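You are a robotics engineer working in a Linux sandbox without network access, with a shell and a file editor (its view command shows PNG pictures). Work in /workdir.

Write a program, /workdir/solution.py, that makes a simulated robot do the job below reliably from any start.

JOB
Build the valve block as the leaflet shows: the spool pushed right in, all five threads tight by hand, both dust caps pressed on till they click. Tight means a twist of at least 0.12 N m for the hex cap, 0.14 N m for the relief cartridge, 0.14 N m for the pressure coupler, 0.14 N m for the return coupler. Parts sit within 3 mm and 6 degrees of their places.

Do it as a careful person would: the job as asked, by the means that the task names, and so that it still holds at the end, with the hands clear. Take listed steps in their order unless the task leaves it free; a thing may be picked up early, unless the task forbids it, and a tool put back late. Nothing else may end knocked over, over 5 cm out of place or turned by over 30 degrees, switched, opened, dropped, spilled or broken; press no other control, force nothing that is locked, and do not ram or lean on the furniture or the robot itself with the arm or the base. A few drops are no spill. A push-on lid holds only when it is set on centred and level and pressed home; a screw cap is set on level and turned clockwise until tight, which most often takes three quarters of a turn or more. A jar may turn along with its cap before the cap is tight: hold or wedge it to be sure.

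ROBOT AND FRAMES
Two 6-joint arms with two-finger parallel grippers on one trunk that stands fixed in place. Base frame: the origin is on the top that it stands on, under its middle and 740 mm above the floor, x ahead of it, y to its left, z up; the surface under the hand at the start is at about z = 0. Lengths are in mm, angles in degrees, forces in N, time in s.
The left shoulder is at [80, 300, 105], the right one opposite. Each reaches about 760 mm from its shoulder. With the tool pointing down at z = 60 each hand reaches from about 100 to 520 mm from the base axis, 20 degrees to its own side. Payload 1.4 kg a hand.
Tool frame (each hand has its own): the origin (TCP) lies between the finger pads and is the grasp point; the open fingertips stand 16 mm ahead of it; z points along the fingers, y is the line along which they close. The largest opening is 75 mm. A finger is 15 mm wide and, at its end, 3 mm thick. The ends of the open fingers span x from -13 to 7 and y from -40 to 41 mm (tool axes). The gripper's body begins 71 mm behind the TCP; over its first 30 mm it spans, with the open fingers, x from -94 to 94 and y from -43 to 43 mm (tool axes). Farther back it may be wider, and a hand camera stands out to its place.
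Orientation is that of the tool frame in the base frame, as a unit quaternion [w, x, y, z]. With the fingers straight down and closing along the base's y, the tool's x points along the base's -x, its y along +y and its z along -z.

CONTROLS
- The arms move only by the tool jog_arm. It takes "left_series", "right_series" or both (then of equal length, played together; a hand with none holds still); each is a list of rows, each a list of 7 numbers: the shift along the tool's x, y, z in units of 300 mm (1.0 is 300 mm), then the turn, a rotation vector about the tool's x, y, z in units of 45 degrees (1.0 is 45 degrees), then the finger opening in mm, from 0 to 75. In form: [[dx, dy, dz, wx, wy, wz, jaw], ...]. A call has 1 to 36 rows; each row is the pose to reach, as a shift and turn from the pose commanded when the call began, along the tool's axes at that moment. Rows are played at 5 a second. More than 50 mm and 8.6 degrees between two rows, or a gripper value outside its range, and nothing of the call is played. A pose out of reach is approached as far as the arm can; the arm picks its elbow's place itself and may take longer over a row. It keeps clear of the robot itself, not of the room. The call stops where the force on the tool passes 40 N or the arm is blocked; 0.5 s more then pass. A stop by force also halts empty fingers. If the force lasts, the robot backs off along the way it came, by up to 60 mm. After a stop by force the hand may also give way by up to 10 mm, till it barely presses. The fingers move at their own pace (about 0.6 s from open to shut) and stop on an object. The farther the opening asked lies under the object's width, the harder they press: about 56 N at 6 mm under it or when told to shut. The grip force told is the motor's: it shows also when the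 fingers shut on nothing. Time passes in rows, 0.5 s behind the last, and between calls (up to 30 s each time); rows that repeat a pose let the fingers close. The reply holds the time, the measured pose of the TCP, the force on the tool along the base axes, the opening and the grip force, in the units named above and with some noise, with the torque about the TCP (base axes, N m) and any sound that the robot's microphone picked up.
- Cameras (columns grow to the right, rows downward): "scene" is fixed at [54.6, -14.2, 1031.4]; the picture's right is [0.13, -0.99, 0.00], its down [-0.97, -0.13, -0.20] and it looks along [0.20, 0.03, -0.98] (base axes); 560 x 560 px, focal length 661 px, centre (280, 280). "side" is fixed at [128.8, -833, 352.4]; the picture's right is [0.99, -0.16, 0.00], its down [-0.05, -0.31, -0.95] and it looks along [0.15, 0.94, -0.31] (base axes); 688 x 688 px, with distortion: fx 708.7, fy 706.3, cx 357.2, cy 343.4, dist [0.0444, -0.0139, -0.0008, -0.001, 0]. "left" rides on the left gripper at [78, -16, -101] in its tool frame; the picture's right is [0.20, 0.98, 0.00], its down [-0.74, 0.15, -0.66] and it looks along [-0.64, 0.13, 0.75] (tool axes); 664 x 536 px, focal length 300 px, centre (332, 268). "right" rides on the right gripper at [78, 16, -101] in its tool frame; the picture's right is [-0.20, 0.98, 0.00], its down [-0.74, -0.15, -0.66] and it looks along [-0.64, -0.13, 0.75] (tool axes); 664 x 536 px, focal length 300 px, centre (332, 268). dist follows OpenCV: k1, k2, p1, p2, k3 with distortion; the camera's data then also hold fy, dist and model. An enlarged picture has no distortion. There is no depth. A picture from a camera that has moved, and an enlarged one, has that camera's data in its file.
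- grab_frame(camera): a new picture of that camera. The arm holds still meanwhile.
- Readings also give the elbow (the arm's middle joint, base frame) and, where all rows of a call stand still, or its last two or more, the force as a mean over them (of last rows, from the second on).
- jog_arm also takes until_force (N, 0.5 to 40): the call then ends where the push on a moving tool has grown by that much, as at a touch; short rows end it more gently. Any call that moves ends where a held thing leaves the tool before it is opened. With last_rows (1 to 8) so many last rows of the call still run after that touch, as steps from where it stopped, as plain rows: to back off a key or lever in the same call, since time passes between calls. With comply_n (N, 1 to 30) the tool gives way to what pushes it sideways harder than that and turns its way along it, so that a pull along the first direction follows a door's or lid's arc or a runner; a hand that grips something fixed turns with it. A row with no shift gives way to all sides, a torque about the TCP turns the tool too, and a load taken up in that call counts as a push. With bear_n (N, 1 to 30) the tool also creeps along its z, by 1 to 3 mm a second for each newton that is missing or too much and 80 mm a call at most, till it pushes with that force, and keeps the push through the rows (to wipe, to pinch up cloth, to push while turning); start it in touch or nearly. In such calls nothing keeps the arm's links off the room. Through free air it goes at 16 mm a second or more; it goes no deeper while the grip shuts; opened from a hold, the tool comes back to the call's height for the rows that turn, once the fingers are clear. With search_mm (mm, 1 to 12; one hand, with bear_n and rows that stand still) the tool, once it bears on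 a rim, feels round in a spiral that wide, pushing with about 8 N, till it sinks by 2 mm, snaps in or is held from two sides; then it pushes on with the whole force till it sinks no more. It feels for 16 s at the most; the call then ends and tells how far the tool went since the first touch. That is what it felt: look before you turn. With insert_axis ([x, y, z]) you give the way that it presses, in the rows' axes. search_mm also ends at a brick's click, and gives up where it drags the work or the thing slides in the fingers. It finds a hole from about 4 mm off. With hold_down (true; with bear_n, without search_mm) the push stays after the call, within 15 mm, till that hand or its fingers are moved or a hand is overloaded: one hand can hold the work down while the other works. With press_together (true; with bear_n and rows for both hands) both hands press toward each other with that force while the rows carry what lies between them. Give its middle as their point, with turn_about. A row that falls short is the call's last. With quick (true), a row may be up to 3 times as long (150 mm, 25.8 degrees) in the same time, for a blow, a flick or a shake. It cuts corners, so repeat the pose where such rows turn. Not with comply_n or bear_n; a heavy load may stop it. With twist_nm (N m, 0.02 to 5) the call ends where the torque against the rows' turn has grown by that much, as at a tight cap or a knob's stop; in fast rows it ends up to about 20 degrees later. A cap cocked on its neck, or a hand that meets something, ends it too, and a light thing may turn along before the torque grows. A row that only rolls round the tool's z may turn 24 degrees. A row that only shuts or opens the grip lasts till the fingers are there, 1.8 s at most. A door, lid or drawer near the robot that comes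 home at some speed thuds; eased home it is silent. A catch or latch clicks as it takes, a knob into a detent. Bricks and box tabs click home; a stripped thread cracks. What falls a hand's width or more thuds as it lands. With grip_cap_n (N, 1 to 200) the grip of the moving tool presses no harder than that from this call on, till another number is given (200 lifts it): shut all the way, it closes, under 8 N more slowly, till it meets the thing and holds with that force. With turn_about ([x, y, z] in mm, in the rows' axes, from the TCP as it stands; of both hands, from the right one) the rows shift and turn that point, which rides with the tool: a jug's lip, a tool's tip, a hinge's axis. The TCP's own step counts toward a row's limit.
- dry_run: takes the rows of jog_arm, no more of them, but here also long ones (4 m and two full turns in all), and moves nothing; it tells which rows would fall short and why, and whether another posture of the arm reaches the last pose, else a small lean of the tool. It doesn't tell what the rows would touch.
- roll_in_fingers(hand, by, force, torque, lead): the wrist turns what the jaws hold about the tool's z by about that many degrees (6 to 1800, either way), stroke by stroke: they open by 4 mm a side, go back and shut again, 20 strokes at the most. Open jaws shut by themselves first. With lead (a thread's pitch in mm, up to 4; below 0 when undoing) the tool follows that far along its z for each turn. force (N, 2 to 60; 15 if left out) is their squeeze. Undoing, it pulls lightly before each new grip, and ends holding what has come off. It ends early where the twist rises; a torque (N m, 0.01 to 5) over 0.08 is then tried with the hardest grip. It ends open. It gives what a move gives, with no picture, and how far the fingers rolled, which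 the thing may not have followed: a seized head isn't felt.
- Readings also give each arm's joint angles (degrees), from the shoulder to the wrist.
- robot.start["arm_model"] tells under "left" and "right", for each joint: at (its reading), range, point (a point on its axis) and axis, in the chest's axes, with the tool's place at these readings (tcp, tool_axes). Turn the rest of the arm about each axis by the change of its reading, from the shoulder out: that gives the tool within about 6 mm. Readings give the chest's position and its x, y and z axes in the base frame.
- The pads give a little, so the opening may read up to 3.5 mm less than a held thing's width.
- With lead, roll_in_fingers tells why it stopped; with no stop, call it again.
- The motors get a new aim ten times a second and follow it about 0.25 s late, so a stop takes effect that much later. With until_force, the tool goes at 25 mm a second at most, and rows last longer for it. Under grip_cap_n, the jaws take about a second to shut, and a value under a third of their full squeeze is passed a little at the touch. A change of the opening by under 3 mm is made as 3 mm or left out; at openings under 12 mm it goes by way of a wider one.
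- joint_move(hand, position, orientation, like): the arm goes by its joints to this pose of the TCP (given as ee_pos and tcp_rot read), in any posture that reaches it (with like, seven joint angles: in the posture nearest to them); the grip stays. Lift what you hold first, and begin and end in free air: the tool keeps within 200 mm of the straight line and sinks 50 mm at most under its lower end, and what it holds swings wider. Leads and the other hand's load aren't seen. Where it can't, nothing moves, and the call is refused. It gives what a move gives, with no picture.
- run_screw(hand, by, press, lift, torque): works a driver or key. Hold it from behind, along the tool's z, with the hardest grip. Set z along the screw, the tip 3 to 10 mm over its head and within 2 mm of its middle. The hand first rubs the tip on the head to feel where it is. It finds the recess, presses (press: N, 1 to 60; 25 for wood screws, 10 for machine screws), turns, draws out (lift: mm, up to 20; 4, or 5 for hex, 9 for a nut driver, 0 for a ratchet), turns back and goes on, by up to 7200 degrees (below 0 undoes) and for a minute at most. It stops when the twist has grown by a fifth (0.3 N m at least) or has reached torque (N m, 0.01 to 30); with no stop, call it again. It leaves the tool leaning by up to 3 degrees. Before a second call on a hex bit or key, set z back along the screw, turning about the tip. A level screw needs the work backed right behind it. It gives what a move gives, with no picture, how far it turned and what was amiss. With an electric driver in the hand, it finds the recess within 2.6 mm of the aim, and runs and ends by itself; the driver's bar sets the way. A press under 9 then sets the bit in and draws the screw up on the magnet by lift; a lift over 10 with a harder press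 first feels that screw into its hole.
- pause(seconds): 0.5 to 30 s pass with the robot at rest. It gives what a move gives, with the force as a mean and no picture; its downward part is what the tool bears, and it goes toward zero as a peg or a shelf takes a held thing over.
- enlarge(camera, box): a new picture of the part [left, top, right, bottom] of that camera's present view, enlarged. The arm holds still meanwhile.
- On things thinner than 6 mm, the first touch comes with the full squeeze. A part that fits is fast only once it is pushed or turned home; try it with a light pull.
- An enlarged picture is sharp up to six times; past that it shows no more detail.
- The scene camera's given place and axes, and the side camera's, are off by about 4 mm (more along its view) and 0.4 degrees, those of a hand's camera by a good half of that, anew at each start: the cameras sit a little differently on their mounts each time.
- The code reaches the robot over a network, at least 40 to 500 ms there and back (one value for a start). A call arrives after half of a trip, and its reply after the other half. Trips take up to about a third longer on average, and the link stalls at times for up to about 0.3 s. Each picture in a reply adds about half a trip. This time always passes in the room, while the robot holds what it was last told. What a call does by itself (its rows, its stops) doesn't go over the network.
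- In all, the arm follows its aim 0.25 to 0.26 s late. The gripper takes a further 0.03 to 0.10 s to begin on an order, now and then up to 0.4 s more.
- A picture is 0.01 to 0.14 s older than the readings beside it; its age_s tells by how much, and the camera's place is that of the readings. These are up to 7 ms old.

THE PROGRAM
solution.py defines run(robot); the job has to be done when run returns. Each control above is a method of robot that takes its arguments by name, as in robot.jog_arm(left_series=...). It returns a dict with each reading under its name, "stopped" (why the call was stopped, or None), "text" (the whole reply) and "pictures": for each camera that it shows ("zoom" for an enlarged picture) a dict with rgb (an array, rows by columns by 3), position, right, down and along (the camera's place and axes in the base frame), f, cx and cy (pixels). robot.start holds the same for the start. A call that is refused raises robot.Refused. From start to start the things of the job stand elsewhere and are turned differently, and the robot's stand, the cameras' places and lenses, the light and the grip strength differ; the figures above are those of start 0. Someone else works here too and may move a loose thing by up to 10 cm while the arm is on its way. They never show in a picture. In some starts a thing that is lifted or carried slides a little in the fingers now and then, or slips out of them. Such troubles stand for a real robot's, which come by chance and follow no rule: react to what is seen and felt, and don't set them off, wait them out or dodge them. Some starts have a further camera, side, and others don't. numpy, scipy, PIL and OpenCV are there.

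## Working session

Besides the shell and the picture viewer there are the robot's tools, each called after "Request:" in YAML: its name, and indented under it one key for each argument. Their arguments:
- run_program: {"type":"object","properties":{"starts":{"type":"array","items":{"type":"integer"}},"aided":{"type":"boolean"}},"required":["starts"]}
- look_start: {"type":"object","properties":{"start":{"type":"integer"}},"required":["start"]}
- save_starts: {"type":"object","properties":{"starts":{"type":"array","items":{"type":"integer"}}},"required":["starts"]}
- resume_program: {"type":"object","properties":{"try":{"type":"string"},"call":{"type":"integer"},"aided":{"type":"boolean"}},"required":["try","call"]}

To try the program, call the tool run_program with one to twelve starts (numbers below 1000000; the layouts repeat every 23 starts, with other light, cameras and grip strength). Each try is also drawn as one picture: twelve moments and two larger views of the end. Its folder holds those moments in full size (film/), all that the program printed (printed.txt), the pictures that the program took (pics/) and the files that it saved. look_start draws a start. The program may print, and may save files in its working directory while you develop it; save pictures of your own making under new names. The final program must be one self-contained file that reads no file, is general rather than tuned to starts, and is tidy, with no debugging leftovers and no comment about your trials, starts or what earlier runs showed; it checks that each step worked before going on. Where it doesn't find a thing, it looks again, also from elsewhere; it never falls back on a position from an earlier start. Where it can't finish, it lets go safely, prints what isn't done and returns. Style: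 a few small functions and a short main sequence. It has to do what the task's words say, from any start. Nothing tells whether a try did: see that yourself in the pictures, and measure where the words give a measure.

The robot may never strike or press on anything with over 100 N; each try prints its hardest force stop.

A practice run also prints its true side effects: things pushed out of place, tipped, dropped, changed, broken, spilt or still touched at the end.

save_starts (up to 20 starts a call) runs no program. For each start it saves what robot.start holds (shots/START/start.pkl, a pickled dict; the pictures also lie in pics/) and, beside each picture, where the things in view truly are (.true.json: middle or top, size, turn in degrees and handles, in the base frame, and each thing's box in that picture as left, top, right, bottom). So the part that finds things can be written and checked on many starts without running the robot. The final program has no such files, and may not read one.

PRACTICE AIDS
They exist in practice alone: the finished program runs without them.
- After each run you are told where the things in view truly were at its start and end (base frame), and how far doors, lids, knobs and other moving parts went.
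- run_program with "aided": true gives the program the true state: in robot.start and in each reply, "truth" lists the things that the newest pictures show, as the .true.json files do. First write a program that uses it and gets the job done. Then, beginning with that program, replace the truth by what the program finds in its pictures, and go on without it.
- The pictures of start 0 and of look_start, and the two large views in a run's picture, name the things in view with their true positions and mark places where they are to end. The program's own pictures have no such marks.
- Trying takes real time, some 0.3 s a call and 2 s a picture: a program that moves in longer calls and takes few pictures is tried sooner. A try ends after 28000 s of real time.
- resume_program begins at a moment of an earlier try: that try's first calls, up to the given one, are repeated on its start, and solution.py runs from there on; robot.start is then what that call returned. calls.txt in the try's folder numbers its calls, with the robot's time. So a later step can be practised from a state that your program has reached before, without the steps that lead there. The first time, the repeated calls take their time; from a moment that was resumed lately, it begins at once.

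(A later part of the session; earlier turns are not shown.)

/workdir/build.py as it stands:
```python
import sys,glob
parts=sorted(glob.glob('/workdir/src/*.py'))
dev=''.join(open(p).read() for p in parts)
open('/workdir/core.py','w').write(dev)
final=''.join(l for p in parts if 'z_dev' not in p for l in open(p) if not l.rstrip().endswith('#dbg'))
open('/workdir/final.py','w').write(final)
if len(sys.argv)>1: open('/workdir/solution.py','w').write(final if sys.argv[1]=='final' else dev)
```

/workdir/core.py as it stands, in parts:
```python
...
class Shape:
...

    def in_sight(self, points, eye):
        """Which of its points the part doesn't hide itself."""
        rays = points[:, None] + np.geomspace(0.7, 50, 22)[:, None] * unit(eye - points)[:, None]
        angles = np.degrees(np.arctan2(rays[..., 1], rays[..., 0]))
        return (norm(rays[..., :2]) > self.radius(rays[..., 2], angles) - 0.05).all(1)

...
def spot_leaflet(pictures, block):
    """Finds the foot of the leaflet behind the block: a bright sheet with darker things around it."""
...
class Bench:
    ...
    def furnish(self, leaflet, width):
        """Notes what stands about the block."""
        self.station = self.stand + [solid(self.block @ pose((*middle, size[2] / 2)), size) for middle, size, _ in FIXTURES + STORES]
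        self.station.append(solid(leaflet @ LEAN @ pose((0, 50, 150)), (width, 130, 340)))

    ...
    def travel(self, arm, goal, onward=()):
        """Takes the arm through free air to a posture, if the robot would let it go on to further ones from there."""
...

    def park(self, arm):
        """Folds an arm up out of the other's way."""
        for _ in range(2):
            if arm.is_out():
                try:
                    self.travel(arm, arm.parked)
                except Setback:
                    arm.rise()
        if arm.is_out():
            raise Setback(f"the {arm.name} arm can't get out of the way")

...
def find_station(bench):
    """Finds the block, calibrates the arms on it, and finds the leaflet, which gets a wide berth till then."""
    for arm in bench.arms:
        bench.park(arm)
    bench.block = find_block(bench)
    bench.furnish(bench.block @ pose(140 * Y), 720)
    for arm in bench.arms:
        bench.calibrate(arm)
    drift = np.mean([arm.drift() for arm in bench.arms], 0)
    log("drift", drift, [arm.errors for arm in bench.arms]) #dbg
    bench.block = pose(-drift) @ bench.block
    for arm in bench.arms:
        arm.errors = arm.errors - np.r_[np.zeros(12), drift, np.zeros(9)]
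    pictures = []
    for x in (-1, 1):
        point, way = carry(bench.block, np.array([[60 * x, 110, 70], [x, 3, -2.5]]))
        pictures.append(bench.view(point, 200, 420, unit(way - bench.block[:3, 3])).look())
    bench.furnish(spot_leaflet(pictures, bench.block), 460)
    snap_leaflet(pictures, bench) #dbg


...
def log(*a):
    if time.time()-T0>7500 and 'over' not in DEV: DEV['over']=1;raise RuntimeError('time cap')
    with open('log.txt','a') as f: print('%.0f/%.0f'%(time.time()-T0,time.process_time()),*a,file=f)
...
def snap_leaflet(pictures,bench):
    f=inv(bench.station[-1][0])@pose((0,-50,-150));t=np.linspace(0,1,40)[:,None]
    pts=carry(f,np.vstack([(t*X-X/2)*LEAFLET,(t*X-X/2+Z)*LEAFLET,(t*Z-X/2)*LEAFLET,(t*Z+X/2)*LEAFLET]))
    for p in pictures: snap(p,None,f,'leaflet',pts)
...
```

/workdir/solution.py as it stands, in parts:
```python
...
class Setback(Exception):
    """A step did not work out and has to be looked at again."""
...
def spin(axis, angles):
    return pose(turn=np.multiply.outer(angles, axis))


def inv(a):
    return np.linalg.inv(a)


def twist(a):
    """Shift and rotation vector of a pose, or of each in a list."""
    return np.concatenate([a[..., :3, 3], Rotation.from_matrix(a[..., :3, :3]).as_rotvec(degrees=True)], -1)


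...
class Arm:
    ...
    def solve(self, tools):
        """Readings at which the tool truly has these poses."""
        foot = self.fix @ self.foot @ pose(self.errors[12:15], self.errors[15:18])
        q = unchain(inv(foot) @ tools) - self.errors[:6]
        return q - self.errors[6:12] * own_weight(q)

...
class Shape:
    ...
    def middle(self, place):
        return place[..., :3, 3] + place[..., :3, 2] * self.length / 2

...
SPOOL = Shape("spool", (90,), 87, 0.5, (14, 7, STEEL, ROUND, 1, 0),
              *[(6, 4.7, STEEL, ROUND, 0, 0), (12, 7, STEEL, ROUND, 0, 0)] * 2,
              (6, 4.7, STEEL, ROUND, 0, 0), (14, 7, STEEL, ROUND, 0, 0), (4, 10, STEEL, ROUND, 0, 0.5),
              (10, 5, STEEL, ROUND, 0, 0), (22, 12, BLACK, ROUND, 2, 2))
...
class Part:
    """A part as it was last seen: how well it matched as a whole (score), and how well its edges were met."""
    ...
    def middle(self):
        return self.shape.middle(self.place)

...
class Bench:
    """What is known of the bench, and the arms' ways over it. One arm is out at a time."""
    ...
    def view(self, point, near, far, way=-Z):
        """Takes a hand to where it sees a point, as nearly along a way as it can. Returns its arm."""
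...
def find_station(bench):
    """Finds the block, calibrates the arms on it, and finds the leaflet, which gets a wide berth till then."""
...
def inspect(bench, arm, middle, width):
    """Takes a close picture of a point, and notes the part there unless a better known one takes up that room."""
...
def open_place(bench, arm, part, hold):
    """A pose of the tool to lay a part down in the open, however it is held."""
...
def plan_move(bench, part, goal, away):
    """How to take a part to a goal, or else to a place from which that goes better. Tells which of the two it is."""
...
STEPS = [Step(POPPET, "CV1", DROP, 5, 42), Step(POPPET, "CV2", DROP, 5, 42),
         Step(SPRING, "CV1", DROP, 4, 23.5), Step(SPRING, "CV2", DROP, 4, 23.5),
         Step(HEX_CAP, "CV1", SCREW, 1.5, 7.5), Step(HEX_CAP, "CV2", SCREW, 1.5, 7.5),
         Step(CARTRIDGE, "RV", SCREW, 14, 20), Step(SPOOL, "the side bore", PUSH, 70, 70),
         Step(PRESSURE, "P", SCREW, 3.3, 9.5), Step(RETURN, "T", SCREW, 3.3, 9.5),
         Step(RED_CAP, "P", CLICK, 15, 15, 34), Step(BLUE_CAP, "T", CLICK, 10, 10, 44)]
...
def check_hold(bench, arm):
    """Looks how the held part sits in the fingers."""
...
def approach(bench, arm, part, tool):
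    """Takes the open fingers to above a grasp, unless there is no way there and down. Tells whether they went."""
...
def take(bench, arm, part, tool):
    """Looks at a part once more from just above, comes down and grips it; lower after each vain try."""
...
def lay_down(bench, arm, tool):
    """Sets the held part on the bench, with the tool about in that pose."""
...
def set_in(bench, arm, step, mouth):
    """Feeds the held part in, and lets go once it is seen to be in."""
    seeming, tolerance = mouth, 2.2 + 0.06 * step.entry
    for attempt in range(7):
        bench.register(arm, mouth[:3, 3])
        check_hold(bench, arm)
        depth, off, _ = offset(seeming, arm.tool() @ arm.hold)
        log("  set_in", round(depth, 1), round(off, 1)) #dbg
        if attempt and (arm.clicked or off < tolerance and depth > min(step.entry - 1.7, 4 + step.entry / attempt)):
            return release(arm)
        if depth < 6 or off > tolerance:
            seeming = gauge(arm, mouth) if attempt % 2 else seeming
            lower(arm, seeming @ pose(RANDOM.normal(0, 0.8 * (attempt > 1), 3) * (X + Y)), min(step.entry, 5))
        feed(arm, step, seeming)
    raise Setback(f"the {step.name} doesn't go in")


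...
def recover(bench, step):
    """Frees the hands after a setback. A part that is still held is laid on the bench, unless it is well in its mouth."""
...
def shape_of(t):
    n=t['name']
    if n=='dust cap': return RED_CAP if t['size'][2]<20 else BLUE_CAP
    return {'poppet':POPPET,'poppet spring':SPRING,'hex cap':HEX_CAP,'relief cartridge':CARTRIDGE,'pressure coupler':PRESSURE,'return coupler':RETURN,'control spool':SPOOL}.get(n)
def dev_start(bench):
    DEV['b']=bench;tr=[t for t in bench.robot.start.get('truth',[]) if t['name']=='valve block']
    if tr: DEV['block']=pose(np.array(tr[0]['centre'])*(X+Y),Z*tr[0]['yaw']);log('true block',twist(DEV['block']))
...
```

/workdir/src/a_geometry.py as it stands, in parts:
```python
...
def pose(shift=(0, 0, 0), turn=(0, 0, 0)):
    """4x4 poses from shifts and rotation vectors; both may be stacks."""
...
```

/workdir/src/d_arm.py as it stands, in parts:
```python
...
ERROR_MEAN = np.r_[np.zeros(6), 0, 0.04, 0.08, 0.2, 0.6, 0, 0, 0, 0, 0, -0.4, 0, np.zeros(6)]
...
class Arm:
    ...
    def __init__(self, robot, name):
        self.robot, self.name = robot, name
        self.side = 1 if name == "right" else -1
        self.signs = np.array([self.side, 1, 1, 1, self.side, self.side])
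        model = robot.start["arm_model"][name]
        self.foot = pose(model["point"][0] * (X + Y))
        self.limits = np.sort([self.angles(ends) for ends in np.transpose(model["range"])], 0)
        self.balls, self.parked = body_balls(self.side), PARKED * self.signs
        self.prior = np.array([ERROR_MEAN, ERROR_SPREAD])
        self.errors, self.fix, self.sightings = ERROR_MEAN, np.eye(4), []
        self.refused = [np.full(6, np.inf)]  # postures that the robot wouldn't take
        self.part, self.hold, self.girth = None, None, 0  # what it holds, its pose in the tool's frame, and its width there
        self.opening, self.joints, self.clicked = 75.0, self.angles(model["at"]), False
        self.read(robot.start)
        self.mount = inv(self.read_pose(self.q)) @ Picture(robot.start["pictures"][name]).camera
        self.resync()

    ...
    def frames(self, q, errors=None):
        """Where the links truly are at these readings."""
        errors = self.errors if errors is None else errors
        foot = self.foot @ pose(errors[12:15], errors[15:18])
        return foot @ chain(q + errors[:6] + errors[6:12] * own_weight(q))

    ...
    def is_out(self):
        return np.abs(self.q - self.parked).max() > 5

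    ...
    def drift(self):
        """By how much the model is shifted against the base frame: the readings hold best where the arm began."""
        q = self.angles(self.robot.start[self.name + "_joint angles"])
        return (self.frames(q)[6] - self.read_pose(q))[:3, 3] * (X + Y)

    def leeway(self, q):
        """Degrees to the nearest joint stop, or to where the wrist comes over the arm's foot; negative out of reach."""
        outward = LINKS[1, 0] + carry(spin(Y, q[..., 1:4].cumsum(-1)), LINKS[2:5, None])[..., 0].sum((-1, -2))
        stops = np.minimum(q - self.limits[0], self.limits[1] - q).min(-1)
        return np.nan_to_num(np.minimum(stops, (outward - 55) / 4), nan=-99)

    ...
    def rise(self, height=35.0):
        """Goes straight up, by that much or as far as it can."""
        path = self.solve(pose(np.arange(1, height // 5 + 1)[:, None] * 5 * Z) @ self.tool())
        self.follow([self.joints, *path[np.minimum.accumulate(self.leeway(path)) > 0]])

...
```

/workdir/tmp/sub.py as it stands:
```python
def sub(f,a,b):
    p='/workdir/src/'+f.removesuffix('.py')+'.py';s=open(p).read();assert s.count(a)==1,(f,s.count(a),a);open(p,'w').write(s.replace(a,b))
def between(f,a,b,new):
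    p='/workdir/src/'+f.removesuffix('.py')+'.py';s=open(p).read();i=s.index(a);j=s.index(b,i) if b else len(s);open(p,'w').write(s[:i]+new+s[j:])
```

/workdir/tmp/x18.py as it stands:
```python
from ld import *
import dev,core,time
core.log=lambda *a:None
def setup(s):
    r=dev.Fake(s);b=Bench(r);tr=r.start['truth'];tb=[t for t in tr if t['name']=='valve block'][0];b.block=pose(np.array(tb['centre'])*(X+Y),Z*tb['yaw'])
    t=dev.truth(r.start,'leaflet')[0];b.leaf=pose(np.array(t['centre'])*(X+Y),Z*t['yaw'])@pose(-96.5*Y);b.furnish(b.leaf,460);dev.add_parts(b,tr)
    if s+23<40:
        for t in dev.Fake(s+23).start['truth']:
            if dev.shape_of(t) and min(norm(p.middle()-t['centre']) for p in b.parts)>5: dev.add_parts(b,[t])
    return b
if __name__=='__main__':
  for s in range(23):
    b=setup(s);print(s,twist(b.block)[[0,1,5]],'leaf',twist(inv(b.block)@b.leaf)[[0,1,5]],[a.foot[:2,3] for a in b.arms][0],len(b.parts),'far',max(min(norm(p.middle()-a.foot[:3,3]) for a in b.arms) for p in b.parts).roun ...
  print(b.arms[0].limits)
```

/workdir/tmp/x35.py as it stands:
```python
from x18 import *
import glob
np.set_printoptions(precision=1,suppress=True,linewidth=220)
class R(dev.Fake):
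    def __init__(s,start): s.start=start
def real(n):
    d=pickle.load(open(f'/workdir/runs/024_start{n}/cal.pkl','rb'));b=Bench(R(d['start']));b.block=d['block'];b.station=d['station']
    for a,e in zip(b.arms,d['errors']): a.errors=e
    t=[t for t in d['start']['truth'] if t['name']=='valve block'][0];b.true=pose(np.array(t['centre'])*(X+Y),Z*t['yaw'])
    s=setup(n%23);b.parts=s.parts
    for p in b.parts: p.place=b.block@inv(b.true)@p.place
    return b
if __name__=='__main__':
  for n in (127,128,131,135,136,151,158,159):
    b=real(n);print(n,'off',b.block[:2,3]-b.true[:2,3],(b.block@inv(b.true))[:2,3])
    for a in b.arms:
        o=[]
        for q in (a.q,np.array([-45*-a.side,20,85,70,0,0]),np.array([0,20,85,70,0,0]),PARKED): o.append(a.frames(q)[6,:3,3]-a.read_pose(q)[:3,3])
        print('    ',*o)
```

```bash
cd /workdir/tmp && cat > e8.py <<'E'
from sub import *
between('h_bench','    def park(','    def in_sight','''    def park(self, arm):
        """Folds an arm up out of the other's way; failing that, from higher up."""
        if arm.is_out():
            try:
                self.travel(arm, arm.parked)
            except Setback:
                arm.rise()
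                self.travel(arm, arm.parked)

''')
between('h_bench','    drift = np.mean','    pictures = []','')
sub('h_bench','''    bench.furnish(spot_leaflet(pictures, bench.block), 460)
    snap_leaflet(pictures, bench) #dbg
''','''    leaflet, drift = spot_leaflet(pictures, bench.block), np.mean([arm.drift() for arm in bench.arms], 0)
    bench.furnish(leaflet, 460); snap_leaflet(pictures, bench); log("drift", drift, [arm.errors for arm in bench.arms]) #dbg
    for arm in bench.arms:
        arm.errors[12:15] -= drift
    bench.block = pose(-drift) @ bench.block
    bench.furnish(pose(-drift) @ leaflet, 460)
''')
sub('d_arm','self.errors, self.fix, self.sightings = ERROR_MEAN, np.eye(4), []','self.errors, self.fix, self.sightings = ERROR_MEAN.copy(), np.eye(4), []')
E
python3 e8.py && cd .. && python3 build.py dev && tmp/L 023_start131 200 | grep -B14 -A8 'setback' | cut -c1-220; tmp/L 023_start144 200 | awk '/== poppet at CV1/{p=1} /== poppet at CV2/{p=0} p' | grep -v settle | cut -c1-150
```

```text
2933/280 lower -1.0 [-0.2 0.6 -2.3 0.2 -0.4]
2933/280 settle [0.7]
2933/280 lower 2.0 [-0.2 0.6 -2.3 0.2 -0.4]
2937/280 feed F 0 stride 2 sway 0 [-0.1 -0.4 -3.1 0. -0.] [4.5, 6.2, 1.2]
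2940/280 feed F 1 stride 1.5 sway 0 [-0.4 -0.3 -4.1 -0.1 -0.] [3.1, 2.3, 2.7]
2944/280 feed F 2 stride 1.5 sway 0 [0.1 -0.7 -4.5 -0.1 0.] [2.5, 3.6, 2.3]
2947/280 feed F 3 stride 1.5 sway 0 [0.2 -1.2 -5.6 -0.6 0.3] [3.9, 3.1, 5.0]
2951/281 #177 block 0.70
2951/281 register 0.7 [1.4 0.4 0.7]
2955/282 #178 hand 0.83
2955/282 in hand 0.83 [0.1 -0.1 -0.2] 0.4 15.0
2955/282 set_in 3.4 0.2
2961/282 !! lag [51.6 63. 26. 82.8 -54.2 98.] [51.7 61.6 28.3 74.5 -54.4 98.1] [0. 0. 0. 0. 0. 0.]
2962/282 !! short right [51.6 63. 26. 82.8 -54.2 98.] [51.7 61.6 27.8 74.5 -54.4 98.1] None
2963/282 !! setback the right arm was stopped: it fell short
2966/282 !! lag [51.6 63.4 24.2 75.9 -54.4 98.] [51.7 62. 25.2 72.4 -54.3 98.1] [0. 0. 0. 0. 0. 0.]
2978/282 #179 block 0.84
2978/282 register 0.84 [-1.1 0.7 0.6]
2981/285 #180 port 0.70
2985/285 look_in [0.69, 0.7] [2.6 0.3 0.6] [([-30, 29, 78], 0)]
2985/285 strokes left 32 0.0 180
3003/289 #181 block 0.95
3003/289 register 0.95 [-0.6 0. -0.1]
630/102 == poppet at CV1
645/105 rivals [('popp', 4, 0.43, 1.37), ('popp', 2, 0.39, 0.97), ('popp', 175, 0.28, 0.8)]
645/105 #46 poppet 1.37
648/106 direct right 3053.577021016961
772/144 any grasp left 1552.7600546836686 108.02111922725493 4.60204464721466
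777/148 any grasp right 110.32214155086226 108.02111922725493 19.057781936164353
777/148 move left 110 False pitch 19.0
777/148 play 15.099377222135944 15.1 [4.9 5. 5. 5.]
809/149 #47 pre 0.54
809/149 pre 0.54 [1.1 0.9 0.8]
814/149 grip 13.8 15.099377222135944
819/149 #48 hand 0.84
819/149 in hand 0.84 [-2.3 -1. 0.6] 2.2 13.8
828/149 #49 hand 0.87
828/149 in hand 0.87 [-0.1 0. 0.1] 0.3 13.8
842/151 rivals [('popp', 6, 0.34, 1.03), ('popp', 4, 0.33, 0.92), ('popp', 173, 0.23, 0.73)]
842/151 #50 poppet 1.03
842/152 direct left 47.31448187653601
842/152 move left 47 True pitch 30.0
842/152 play 15.027259863282984 15.1 [4.7 4.7 4.7 4.7]
848/152 #51 pre 0.63
848/152 pre 0.63 [-0.3 -0.1 2.9]
854/152 grip 13.8 15.027259863282984
858/152 #52 hand 0.84
858/152 in hand 0.84 [0.8 -0.9 -1.2] 6.7 13.8
868/152 #53 block 0.55
868/152 register 0.55 [-1. -2.1 -1.2]
870/153 #54 hand 0.86
870/153 in hand 0.86 [0.3 -0.1 -0.3] 0.5 13.8
870/153 set_in -6.1 2.3
881/153 lower -4.0 [0.4 -0. 2.8 0.1 -0.1]
887/153 lower -1.0 [-0.5 -0.1 1.1 0.2 0.]
890/153 lower 2.0 [-0.5 0.4 -1.4 0.1 0.2]
899/153 lower 5.0 [0.8 -0.4 -7.1 -0.2 -0.4]
902/153 #55 block 0.42
902/153 register 0.42 [2.4 -0.7 0.3]
903/153 #56 hand 0.83
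903/153 in hand 0.83 [-0.6 0.1 0.8] 0.6 13.8
903/153 set_in 7.6 3.3
917/153 lower -4.0 [-0.1 -0.3 5. -0.2 0.]
925/153 lower -1.0 [-0.4 -0.4 1.6 0.3 0.2]
935/153 lower 2.0 [1.4 2.3 -1.6 0.5 -0.3]
941/153 lower 5.0 [1.7 2.4 -2.7 0.5 -0.5]
942/153 gauge 2.0021647853488034 [0.8 0.4 -0.4]
952/153 lower -4.0 [-0.1 -0.1 2.6 -0.4 -0.1]
952/153 lower -1.0 [-0.1 -0.1 2.6 -0.4 -0.1]
955/153 lower 2.0 [0. -0.5 -1.8 0.2 -0.]
958/153 lower 5.0 [0.6 0.2 -5.1 -0.1 -0.2]
961/153 #57 block 0.45
961/153 register 0.45 [0.6 -1.4 -0.5]
962/154 #58 hand 0.84
962/154 in hand 0.84 [-0.5 0.1 0.6] 0.4 13.8
962/154 set_in 5.9 3.0
969/154 lower -4.0 [0.5 -0.2 4.5 -0.1 -0.]
971/154 lower -1.0 [-0.3 -0.4 -0. -0.2 0.1]
982/154 lower 2.0 [0.3 0.2 -1.3 -0. -0.1]
992/154 lower 5.0 [2.6 1.4 -3.7 0.4 -0.5]
995/154 feed F 0 stride 2 sway 0 [2.5 0. -5.4 0.4 -0.5] [1.2, -4.9, 1.3]
998/154 #59 block 0.46
998/154 register 0.46 [0.5 0.1 0.3]
1000/154 #60 hand 0.88
1000/154 in hand 0.88 [-0.3 0.1 0.4] 0.1 13.8
1000/154 set_in 5.5 2.9
1011/154 lower -4.0 [-0.2 -0.5 2.8 0. 0.1]
1012/154 lower -1.0 [0.3 0.3 0.2 -0.1 -0.2]
1016/154 lower 2.0 [0.5 0.4 -1.5 -0.1 -0.3]
1026/154 lower 5.0 [2.6 0.9 -2.2 0.2 -0.7]
1028/154 gauge 1.8890949521048697 [0.8 0.4 -0.4]
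1032/154 lower -4.0 [-0.1 0.1 3.4 0. 0.1]
1037/154 lower -1.0 [-0.1 -0.1 -0.1 0.2 0.1]
1042/154 lower 2.0 [0.5 -0.3 -2.2 -0.1 -0.1]
1048/154 lower 5.0 [2. 0.7 -4.3 0.1 -0.5]
1051/154 feed F 0 stride 2 sway 0 [2.6 2.2 -6. 0.3 -0.7] [0.9, -3.6, 1.4]
1054/154 #61 block 0.45
1054/154 register 0.45 [0.1 -1.3 -0.4]
1056/154 #62 hand 0.86
1056/154 in hand 0.86 [-0.3 0. 0.3] 0.2 13.8
1056/154 set_in 6.7 4.9
1059/154 lower -4.0 [0.2 -0.1 2.7 -0.1 0.2]
1061/154 lower -1.0 [-0.5 -0.3 0.7 -0. 0.1]
1067/154 lower 2.0 [1.5 0.6 -1. 0.2 -0.4]
1078/154 lower 5.0 [3.4 0.9 -2.9 0.3 -0.7]
1081/154 feed F 0 stride 2 sway 0 [3.8 1.5 -3.7 0.4 -0.9] [-0.2, -2.3, 1.4]
1088/154 feed F 1 stride 1.5 sway 2 [2.7 1.1 -3.1 0.3 -0.6] [-0.6, -1.6, 1.5]
1095/154 feed F 2 stride 1.5 sway 4 [3.9 1.7 -6.9 0.4 -0.7] [0.0, -1.8, -0.2]
1099/154 #63 block 0.47
1099/154 register 0.47 [0.6 0.3 -0.7]
1101/155 #64 hand 0.85
1101/155 in hand 0.85 [-0.2 0. 0.3] 0.3 13.8
1101/155 set_in 6.6 5.2
1112/155 lower -4.0 [-0.6 0.3 4.2 -0.1 0.1]
1124/155 lower -1.0 [1.2 -1. 1.8 0.1 -0.3]
1126/155 lower 2.0 [-0.5 0.5 -2.4 0. -0.]
1134/155 lower 5.0 [1.7 0.5 -3. -0.1 -0.5]
1140/155 lower 8.0 [5.4 2. -3.4 0.3 -1.4]
1142/155 gauge 2.6374609723052984 [0.8 0.4 -0.4]
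1147/155 lower -4.0 [-0. -0.6 3.6 0.1 0.2]
1148/155 lower -1.0 [-0.2 -0.2 1.9 0.1 0.]
1158/155 lower 2.0 [2.2 1.4 -1.3 0.1 -0.8]
1162/155 lower 5.0 [2.9 1.1 -2.4 0. -0.8]
1165/155 feed F 0 stride 2 sway 0 [3.1 1.8 -4.2 0.4 -0.8] [-0.1, 1.9, 0.4]
1168/155 feed F 0 stride 1.8 sway 0 [3.4 2.2 -5.5 0.6 -0.9] [-1.5, 5.0, -1.9]
1171/155 #65 block 0.39
1171/155 register 0.39 [0.1 1.4 0.3]
1172/155 #66 hand 0.88
1172/155 in hand 0.88 [-0.1 0. 0.1] 0.2 13.8
1172/155 set_in 4.8 3.3
1182/155 lower -4.0 [-0.2 -1.1 3.9 -0.4 -0.]
1192/155 lower -1.0 [0.6 -1.9 2.1 0.3 0.1]
1201/155 lower 2.0 [0.9 1.5 -1.8 0.2 -0.3]
1210/155 lower 5.0 [2.3 1.5 -3.3 0.4 -0.5]
1213/155 feed F 0 stride 2 sway 0 [2.7 1.1 -6.7 0.4 -0.4] [0.2, 0.8, 1.7]
1214/155 !! setback the poppet at CV1 doesn't go in
1227/156 #67 hand 0.84
1228/156 in hand 0.84 [1.5 -0.3 -1.9] 0.8 13.8
1245/158 rivals [('popp', 6, 0.36, 1.11), ('popp', 5, 0.34, 0.96), ('popp', 173, 0.22, 0.81)]
1245/158 #68 poppet 1.11
1245/158 direct left 46.72271625684517
1245/158 move left 47 True pitch 30.0
1245/158 play 15.046830079669085 15.1 [4.7 4.7 4.7 4.7]
1251/159 #69 pre 0.65
1251/159 pre 0.65 [0.2 -0.1 3.3]
1258/159 grip 13.8 15.046830079669085
1263/159 #70 hand 0.87
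1263/159 in hand 0.87 [-0.5 -0.6 -1.2] 6.3 13.8
1273/159 #71 block 0.55
1273/159 register 0.55 [1.1 -1. -1.6]
1274/159 #72 hand 0.84
1274/159 in hand 0.84 [0.2 -0.1 -0.1] 0.6 13.8
1274/159 set_in -2.1 3.3
1281/159 lower -4.0 [-0. 0.2 5.4 0.1 0.]
1282/159 lower -1.0 [-0.3 0.1 1.6 0.1 0.1]
1290/159 lower 2.0 [-1.2 0. -2.9 0.1 0.2]
1291/159 lower 5.0 [-0.1 0.5 -5.6 0.2 -0.]
1294/159 #73 block 0.40
1294/159 register 0.4 [0.7 -1.9 0.4]
1295/159 #74 hand 0.87
1295/159 in hand 0.87 [-0.6 0.1 0.7] 0.7 13.8
1295/159 set_in 5.2 3.0
1299/159 lower -4.0 [-0.5 -0.4 4.5 -0.1 0.2]
1302/159 lower -1.0 [-0. -0.6 0.8 0.2 0.]
1314/159 lower 2.0 [1.3 -0.1 -1.2 0.3 -0.4]
1318/159 lower 5.0 [1.5 0.8 -1.8 0.2 -0.5]
1319/159 gauge 1.2108631313116192 [0.8 0.4 -0.4]
1322/159 lower -4.0 [-0. 0. 4.6 0.1 -0.1]
1331/159 lower -1.0 [0.4 -1.1 1.4 -0.1 -0.1]
1332/159 lower 2.0 [-0.5 -0.1 -2.1 -0.2 0.1]
1336/159 lower 5.0 [1.3 0.6 -4.7 -0. -0.4]
1338/159 feed F 0 stride 2 sway 0 [1.4 0.9 -5.2 0.1 -0.4] [-0.1, 0.9, 0.9]
1340/160 #75 block 0.43
1340/160 register 0.43 [0.2 -0.1 -0.1]
1342/160 #76 hand 0.86
1342/160 in hand 0.86 [-0.3 0.1 0.4] 0.1 13.8
1342/160 set_in 5.5 2.4
1356/160 #77 block 0.85
1356/160 register 0.85 [-0.8 -0. 0.2]
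1357/161 #78 port 0.42
1359/161 look_in [0.42, 0.22] [12.8 1.3 1.3] [([-52, -28, 27], 0), ([-339, 38, 9], 0)]
1365/161 #79 block 0.75
1365/161 register 0.75 [0.1 -0.2 -0.3]
1366/161 #80 down 0.78
1368/161 inside 0.7777777777777778 [([-52, -28, 27], 0), ([-339, 38, 9], 0)]
```

```bash
cd /workdir && tmp/S 023_start144 3 520 53 55 56 61 62 78
```

```text
(no output)
```

View /workdir/tmp/o.png

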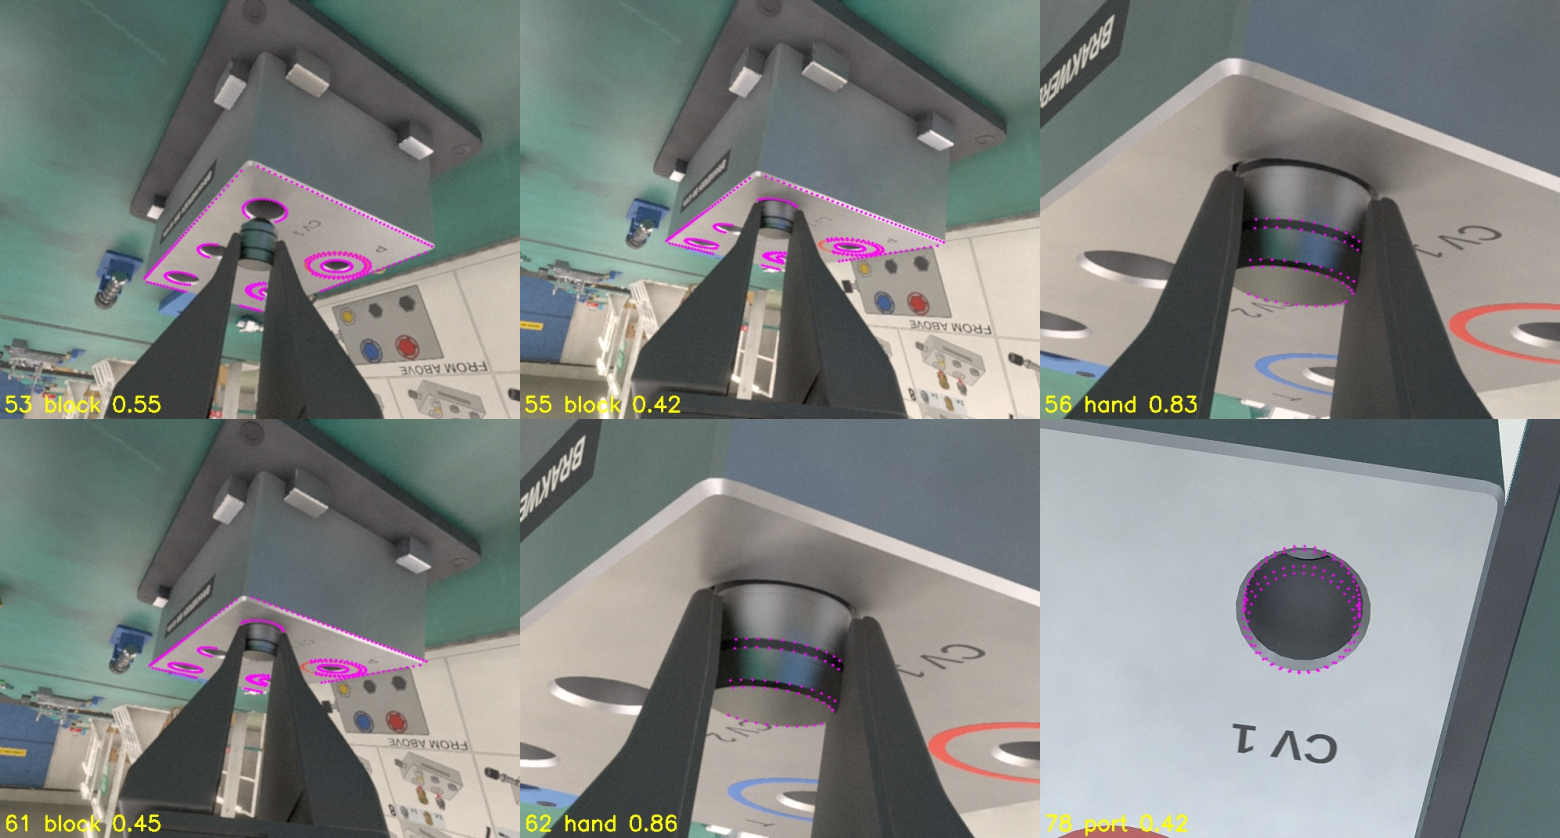

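```bash
cd /workdir && tmp/S 023_start131 3 520 177 178 179; cd tmp; python3 - <<'E'
from x35 import *
b=real(131);a=b.arms[1];print(a.limits)
for q in ([51.7,61.6,28.3,74.5,-54.4,98.1],[51.6,63,26,82.8,-54.2,98.]):
    q=np.array(q);F=a.frames(q);print(F[6,:3,3],F[6,:3,2],F[6,:3,0],a.leeway(q),F[3,:3,3])
E
grep -n "2961\|2962" ../runs/023_start131/log.txt | head; grep -n -B3 -A6 'heard\|stopped' ../runs/023_start131/calls.txt | head -20
```

```text
[[-148.  -88.    2.  -88.  -88. -118.]
 [ 173.  118.  175.   88.   88.  118.]]
[272.1 205.6 137.1] [-0.5  0.6 -0.6] [-0.5  0.3  0.8] 13.5 [377.   87.6 278.8]
[263.5 192.4 132.2] [-0.6  0.5 -0.6] [-0.5  0.4  0.8] 5.200000000000003 [378.9  88.6 277. ]
714:2961/282 !! lag [ 51.6  63.   26.   82.8 -54.2  98. ] [ 51.7  61.6  28.3  74.5 -54.4  98.1] [0. 0. 0. 0. 0. 0.]
715:2962/282 !! short right [ 51.6  63.   26.   82.8 -54.2  98. ] [ 51.7  61.6  27.8  74.5 -54.4  98.1] None
```

View /workdir/tmp/o.png

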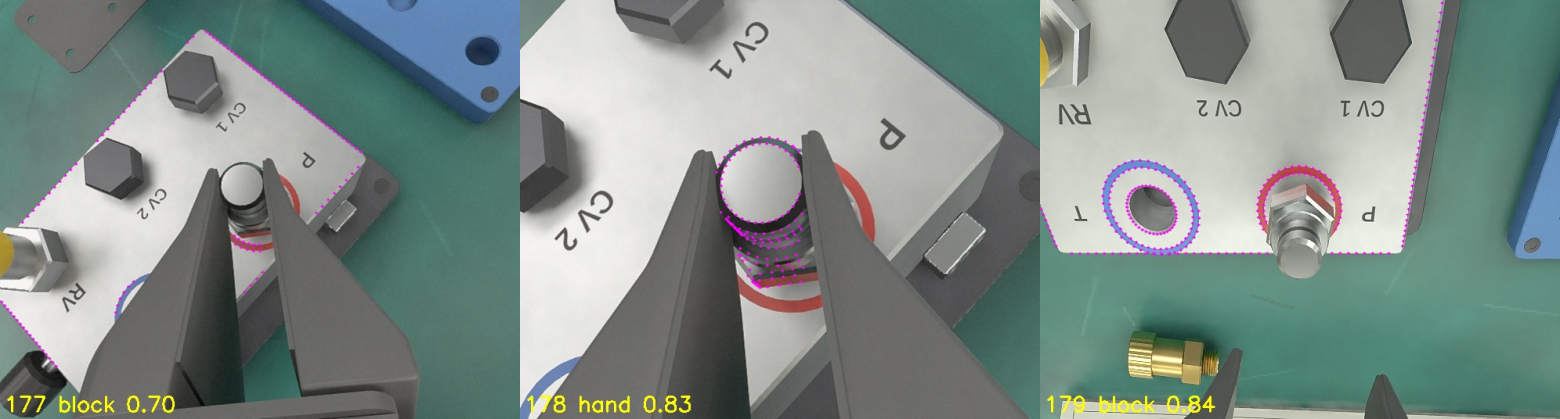

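```bash
cd /workdir/tmp && cat > e9.py <<'E'
from sub import *
sub('j_job','''    seeming, tolerance = mouth, 2.2 + 0.06 * step.entry
''','''    seeming = mouth
''')
sub('j_job','''        log("  set_in", round(depth, 1), round(off, 1)) #dbg
''','''        tolerance = 2.2 + 0.06 * step.entry + 0.1 * attempt * min(depth, 4)
        log("  set_in", round(depth, 1), round(off, 1)) #dbg
''')
E
python3 e9.py && cd .. && python3 build.py dev && cat > tmp/near_exp.txt <<'E'

def run(robot):
    bench=Bench(robot);dev_start(bench);find_station(bench);log('block error',twist(inv(DEV['block'])@bench.block))
    T=bench.block@inv(DEV['block']);seen={}
    for r in [robot.start]+[robot.grab_frame(camera='scene')]:
        for t in r['truth']:
            if shape_of(t): seen[tuple(t['centre'])]=t
    for t in seen.values():
        s=shape_of(t);bench.parts.append(Part(s,T@pose(t['centre'])@spin(Z,t['yaw'])@spin(X,t['tilt'])@pose(-s.length/2*Z)))
    near=[p for p in bench.parts if p.shape is not SPOOL and (p.middle()[0]<100 or p.middle()[0]<155 and abs(abs(p.middle()[1])-300)<80)]
    for p in near[:3]:
        step=[s for s in STEPS if s.shape is p.shape][0];mouth=bench.block@step.local;log('==',step.name,p.middle())
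        try:
            p.score=0;part=inspect(bench,bench.view(p.middle(),150,220),p.middle(),max(75,p.shape.length+25))
            if not part: log('!! not seen');continue
            part.tries=1;goal,hover=mouth@pose(-step.entry*Z),pose((step.entry+8)*mouth[:3,2])
            for _ in range(6):
                (cost,arm,tool,put),direct=plan_move(bench,part,goal,pose(15*Z)@hover);log('  move',arm.name,round(cost),direct,arm.solve(tool))
                if approach(bench,arm,part,tool): break
            else: raise Setback('no approach')
            take(bench,arm,part,tool);arm.rise();check_hold(bench,arm);lay_down(bench,arm,open_place(bench,arm,part,arm.hold) if direct else put);log('== ok')
        except Setback as e:
            log('!! setback',e);recover(bench,step)
    for a in bench.arms: bench.park(a)
E
cat tmp/near_exp.txt >> solution.py
```

```text
(no output)
```

Request:
run_program:
  starts: [128,136,135,127,131]
  aided: true

```text
start 128: the program crashed; ended at 103 s after 229 calls; force stops 0; side effects: none; picture: runs/025_start128/film.png
truly, at the start (base frame, mm): poppet middle [339.0, 133.0, 9.0], turned 144.0 degrees; poppet spring middle [355.0, 411.0, 8.0], turned 99.0 degrees; poppet middle [172.0, 15.0, 9.0], turned -168.0 degrees; poppet spring middle [423.0, 109.0, 8.0], turned 107.0 degrees; control spool middle [225.0, -218.0, 23.0], turned 180.0 degrees; hex cap middle [395.0, 217.0, 10.0], turned 30.0 degrees; hex cap middle [406.0, 160.0, 10.0], turned -148.0 degrees; relief cartridge middle [276.0, -217.0, 13.0], turned 160.0 degrees; pressure coupler middle [404.0, -149.0, 12.0], turned -1.0 degrees; return coupler middle [413.0, -67.0, 14.0], turned -8.0 degrees; dust cap middle [141.0, 283.0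, 9.0], turned -2.0 degrees; dust cap middle [461.0, 221.0, 11.0], turned -122.0 degrees; valve block middle [275.0, 30.0, 34.0], turned -90.0 degrees; leaflet middle [582.0, -40.0, 133.0], turned -96.0 degrees; seal box middle [703.0, 445.0, 30.0], turned -100.0 degrees; carton middle [695.0, -480.0, 55.0], turned -89.0 degrees
truly, at the end (base frame, mm): poppet middle [339.0, 133.0, 9.0], turned 144.0 degrees; poppet spring middle [355.0, 411.0, 8.0], turned 99.0 degrees; poppet middle [172.0, 15.0, 9.0], turned -168.0 degrees; poppet spring middle [423.0, 109.0, 8.0], turned 107.0 degrees; control spool middle [225.0, -218.0, 23.0], turned 180.0 degrees; hex cap middle [395.0, 217.0, 10.0], turned 30.0 degrees; hex cap middle [406.0, 160.0, 10.0], turned -148.0 degrees; relief cartridge middle [276.0, -217.0, 13.0], turned 160.0 degrees; pressure coupler middle [404.0, -149.0, 12.0], turned -1.0 degrees; return coupler middle [413.0, -67.0, 14.0], turned -8.0 degrees; dust cap middle [141.0, 283.0, 9.0], turned -2.0 degrees; dust cap middle [461.0, 221.0, 11.0], turned -122.0 degrees; valve block middle [275.0, 30.0, 34.0], turned -90.0 degrees
Traceback (most recent call last):
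  File "solution.py", line 1767, in run
    bench=Bench(robot);dev_start(bench);find_station(bench);log('block error',twist(inv(DEV['block'])@bench.block))
                                        ~~~~~~~~~~~~^^^^^^^
  File "solution.py", line 1122, in find_station
    pictures.append(bench.view(point, 200, 420, unit(way - bench.block[:3, 3])).look())
                    ~~~~~~~~~~^^^^^^^^^^^^^^^^^^^^^^^^^^^^^^^^^^^^^^^^^^^^^^^^^
  File "solution.py", line 1053, in view
    raise Setback("no hand can look there")
<run_path>.Setback: no hand can look there

start 136: the program crashed; ended at 104 s after 125 calls; force stops 0; side effects: none; picture: runs/025_start136/film.png
truly, at the start (base frame, mm): poppet middle [318.0, 135.0, 9.0], turned 96.0 degrees; poppet spring middle [279.0, 255.0, 8.0], turned -109.0 degrees; poppet middle [235.0, 98.0, 9.0], turned -171.0 degrees; poppet spring middle [300.0, -106.0, 10.0], turned 149.0 degrees; control spool middle [175.0, -268.0, 23.0], turned 180.0 degrees; hex cap middle [390.0, 225.0, 10.0], turned -2.0 degrees; hex cap middle [336.0, 60.0, 10.0], turned 58.0 degrees; relief cartridge middle [177.0, 90.0, 13.0], turned 132.0 degrees; pressure coupler middle [347.0, -9.0, 12.0], turned 98.0 degrees; return coupler middle [57.0, -136.0, 14.0], turned 44.0 degrees; dust cap middle [41.0, 178.0, 9.0], turned -59.0 degrees; dust cap middle [132.0, 351.0, 11.0], turned 157.0 degrees; leaflet middle [530.0, -76.0, 133.0], turned -96.0 degrees; seal box middle [653.0, 395.0, 30.0], turned -100.0 degrees; valve block middle [225.0, -20.0, 34.0], turned -90.0 degrees; carton middle [645.0, -530.0, 55.0], turned -89.0 degrees
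truly, at the end (base frame, mm): poppet middle [318.0, 135.0, 9.0], turned 96.0 degrees; poppet spring middle [279.0, 255.0, 8.0], turned -109.0 degrees; poppet middle [235.0, 98.0, 9.0], turned -171.0 degrees; poppet spring middle [300.0, -106.0, 10.0], turned 149.0 degrees; control spool middle [175.0, -268.0, 23.0], turned 180.0 degrees; hex cap middle [390.0, 225.0, 10.0], turned -2.0 degrees; hex cap middle [336.0, 60.0, 10.0], turned 58.0 degrees; relief cartridge middle [177.0, 90.0, 13.0], turned 132.0 degrees; pressure coupler middle [347.0, -9.0, 12.0], turned 98.0 degrees; return coupler middle [57.0, -136.0, 14.0], turned 44.0 degrees; dust cap middle [41.0, 178.0, 9.0], turned -59.0 degrees; dust cap middle [132.0, 351.0, 11.0], turned 157.0 degrees; valve block middle [225.0, -20.0, 34.0], turned -90.0 degrees; leaflet middle [530.0, -76.0, 133.0], turned -96.0 degrees
Traceback (most recent call last):
  File "solution.py", line 1767, in run
    bench=Bench(robot);dev_start(bench);find_station(bench);log('block error',twist(inv(DEV['block'])@bench.block))
                                        ~~~~~~~~~~~~^^^^^^^
  File "solution.py", line 1122, in find_station
    pictures.append(bench.view(point, 200, 420, unit(way - bench.block[:3, 3])).look())
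                    ~~~~~~~~~~^^^^^^^^^^^^^^^^^^^^^^^^^^^^^^^^^^^^^^^^^^^^^^^^^
  File "solution.py", line 1053, in view
    raise Setback("no hand can look there")
<run_path>.Setback: no hand can look there

start 135: the program crashed; ended at 119 s after 121 calls; force stops 0; side effects: none; picture: runs/025_start135/film.png
truly, at the start (base frame, mm): poppet middle [166.0, 503.0, 9.0], turned 133.0 degrees; poppet spring middle [192.0, 157.0, 7.0], turned -100.0 degrees; poppet middle [237.0, 248.0, 7.0], turned 2.0 degrees; poppet spring middle [390.0, 118.0, 8.0], turned -150.0 degrees; control spool middle [225.0, -118.0, 23.0], turned 180.0 degrees; hex cap middle [404.0, 279.0, 10.0], turned -102.0 degrees; hex cap middle [421.0, 200.0, 10.0], turned 156.0 degrees; relief cartridge middle [394.0, 25.0, 13.0], turned 64.0 degrees; pressure coupler middle [268.0, -89.0, 12.0], turned -95.0 degrees; return coupler middle [65.0, -105.0, 14.0], turned 51.0 degrees; dust cap middle [142.0, 292.0, 9.0], turned -18.0 degrees; dust cap middle [258.0, 405.0, 12.0], turned 75.0 degrees; valve block middle [275.0, 130.0, 34.0], turned -90.0 degrees; leaflet middle [583.0, 158.0, 133.0], turned -86.0 degrees; carton middle [695.0, -380.0, 55.0], turned -89.0 degrees; seal box middle [703.0, 545.0, 30.0], turned -100.0 degrees
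truly, at the end (base frame, mm): poppet middle [166.0, 503.0, 9.0], turned 133.0 degrees; poppet spring middle [192.0, 157.0, 7.0], turned -100.0 degrees; poppet middle [237.0, 248.0, 7.0], turned 2.0 degrees; poppet spring middle [390.0, 118.0, 8.0], turned -150.0 degrees; control spool middle [225.0, -118.0, 23.0], turned 180.0 degrees; hex cap middle [404.0, 279.0, 10.0], turned -102.0 degrees; hex cap middle [421.0, 200.0, 10.0], turned 156.0 degrees; relief cartridge middle [394.0, 25.0, 13.0], turned 64.0 degrees; pressure coupler middle [268.0, -89.0, 12.0], turned -95.0 degrees; return coupler middle [65.0, -105.0, 14.0], turned 51.0 degrees; dust cap middle [142.0, 292.0, 9.0], turned -18.0 degrees; dust cap middle [258.0, 405.0, 12.0], turned 75.0 degrees; valve block middle [275.0, 130.0, 34.0], turned -90.0 degrees; leaflet middle [583.0, 158.0, 133.0], turned -86.0 degrees
Traceback (most recent call last):
  File "solution.py", line 1767, in run
    bench=Bench(robot);dev_start(bench);find_station(bench);log('block error',twist(inv(DEV['block'])@bench.block))
                                        ~~~~~~~~~~~~^^^^^^^
  File "solution.py", line 1122, in find_station
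    pictures.append(bench.view(point, 200, 420, unit(way - bench.block[:3, 3])).look())
                    ~~~~~~~~~~^^^^^^^^^^^^^^^^^^^^^^^^^^^^^^^^^^^^^^^^^^^^^^^^^
  File "solution.py", line 1053, in view
    raise Setback("no hand can look there")
<run_path>.Setback: no hand can look there

start 127: the program ran to its end; ended at 216 s after 236 calls; force stops 0; side effects: none; picture: runs/025_start127/film.png
truly, at the start (base frame, mm): poppet middle [335.0, 387.0, 9.0], turned 172.0 degrees; poppet spring middle [314.0, 430.0, 8.0], turned -158.0 degrees; poppet middle [172.0, 253.0, 9.0], turned -41.0 degrees; poppet spring middle [337.0, 308.0, 8.0], turned 114.0 degrees; control spool middle [225.0, -218.0, 23.0], turned 180.0 degrees; hex cap middle [411.0, 166.0, 10.0], turned 103.0 degrees; hex cap middle [428.0, 112.0, 10.0], turned -52.0 degrees; relief cartridge middle [80.0, -122.0, 13.0], turned 22.0 degrees; pressure coupler middle [79.0, -37.0, 12.0], turned -7.0 degrees; return coupler middle [136.0, -4.0, 14.0], turned 171.0 degrees; dust cap middle [147.0, 420.0, 9.0], turned 98.0 degrees; dust cap middle [385.0, 320.0, 11.0], turned -125.0 degrees; valve block middle [275.0, 30.0, 34.0], turned -90.0 degrees; leaflet middle [573.0, 19.0, 133.0], turned -89.0 degrees; seal box middle [703.0, 445.0, 30.0], turned -100.0 degrees; carton middle [695.0, -480.0, 55.0], turned -89.0 degrees
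truly, at the end (base frame, mm): poppet middle [335.0, 387.0, 9.0], turned 172.0 degrees; poppet spring middle [314.0, 430.0, 8.0], turned -158.0 degrees; poppet middle [172.0, 253.0, 9.0], turned -41.0 degrees; poppet spring middle [337.0, 308.0, 8.0], turned 114.0 degrees; control spool middle [225.0, -218.0, 23.0], turned 180.0 degrees; hex cap middle [411.0, 166.0, 10.0], turned 103.0 degrees; hex cap middle [428.0, 112.0, 10.0], turned -52.0 degrees; relief cartridge middle [80.0, -122.0, 13.0], turned 22.0 degrees; pressure coupler middle [79.0, -37.0, 12.0], turned -7.0 degrees; return coupler middle [136.0, -4.0, 14.0], turned 171.0 degrees; dust cap middle [147.0, 420.0, 9.0], turned 98.0 degrees; dust cap middle [385.0, 320.0, 11.0], turned -125.0 degrees

start 131: the program ran to its end; ended at 197 s after 262 calls; force stops 0; side effects: none; picture: runs/025_start131/film.png
truly, at the start (base frame, mm): poppet middle [360.0, 236.0, 9.0], turned 105.0 degrees; poppet spring middle [328.0, 370.0, 8.0], turned -51.0 degrees; poppet middle [206.0, 29.0, 9.0], turned 54.0 degrees; poppet spring middle [78.0, 483.0, 8.0], turned 166.0 degrees; control spool middle [175.0, -68.0, 23.0], turned 180.0 degrees; hex cap middle [344.0, 328.0, 10.0], turned -44.0 degrees; hex cap middle [317.0, 479.0, 10.0], turned 98.0 degrees; relief cartridge middle [70.0, 81.0, 13.0], turned 9.0 degrees; pressure coupler middle [421.0, -18.0, 12.0], turned -154.0 degrees; return coupler middle [369.0, 129.0, 14.0], turned -11.0 degrees; dust cap middle [16.0, 443.0, 9.0], turned 172.0 degrees; dust cap middle [230.0, 612.0, 11.0], turned -88.0 degrees; leaflet middle [525.0, 239.0, 133.0], turned -94.0 degrees; valve block middle [225.0, 180.0, 34.0], turned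 -90.0 degrees; carton middle [645.0, -330.0, 55.0], turned -89.0 degrees; seal box middle [653.0, 595.0, 30.0], turned -100.0 degrees
truly, at the end (base frame, mm): poppet middle [360.0, 236.0, 9.0], turned 105.0 degrees; poppet spring middle [328.0, 370.0, 8.0], turned -51.0 degrees; poppet middle [206.0, 29.0, 9.0], turned 54.0 degrees; poppet spring middle [84.0, 563.0, 8.0], turned -160.0 degrees; control spool middle [175.0, -68.0, 23.0], turned 180.0 degrees; hex cap middle [344.0, 328.0, 10.0], turned -44.0 degrees; hex cap middle [317.0, 479.0, 10.0], turned 98.0 degrees; relief cartridge middle [70.0, 81.0, 13.0], turned 9.0 degrees; pressure coupler middle [421.0, -18.0, 12.0], turned -154.0 degrees; return coupler middle [369.0, 129.0, 14.0], turned -11.0 degrees; dust cap middle [376.0, 571.0, 9.0], turned 167.0 degrees; dust cap middle [230.0, 612.0, 11.0], turned -88.0 degrees; valve block middle [225.0, 180.0, 34.0], turned -90.0 degrees
```

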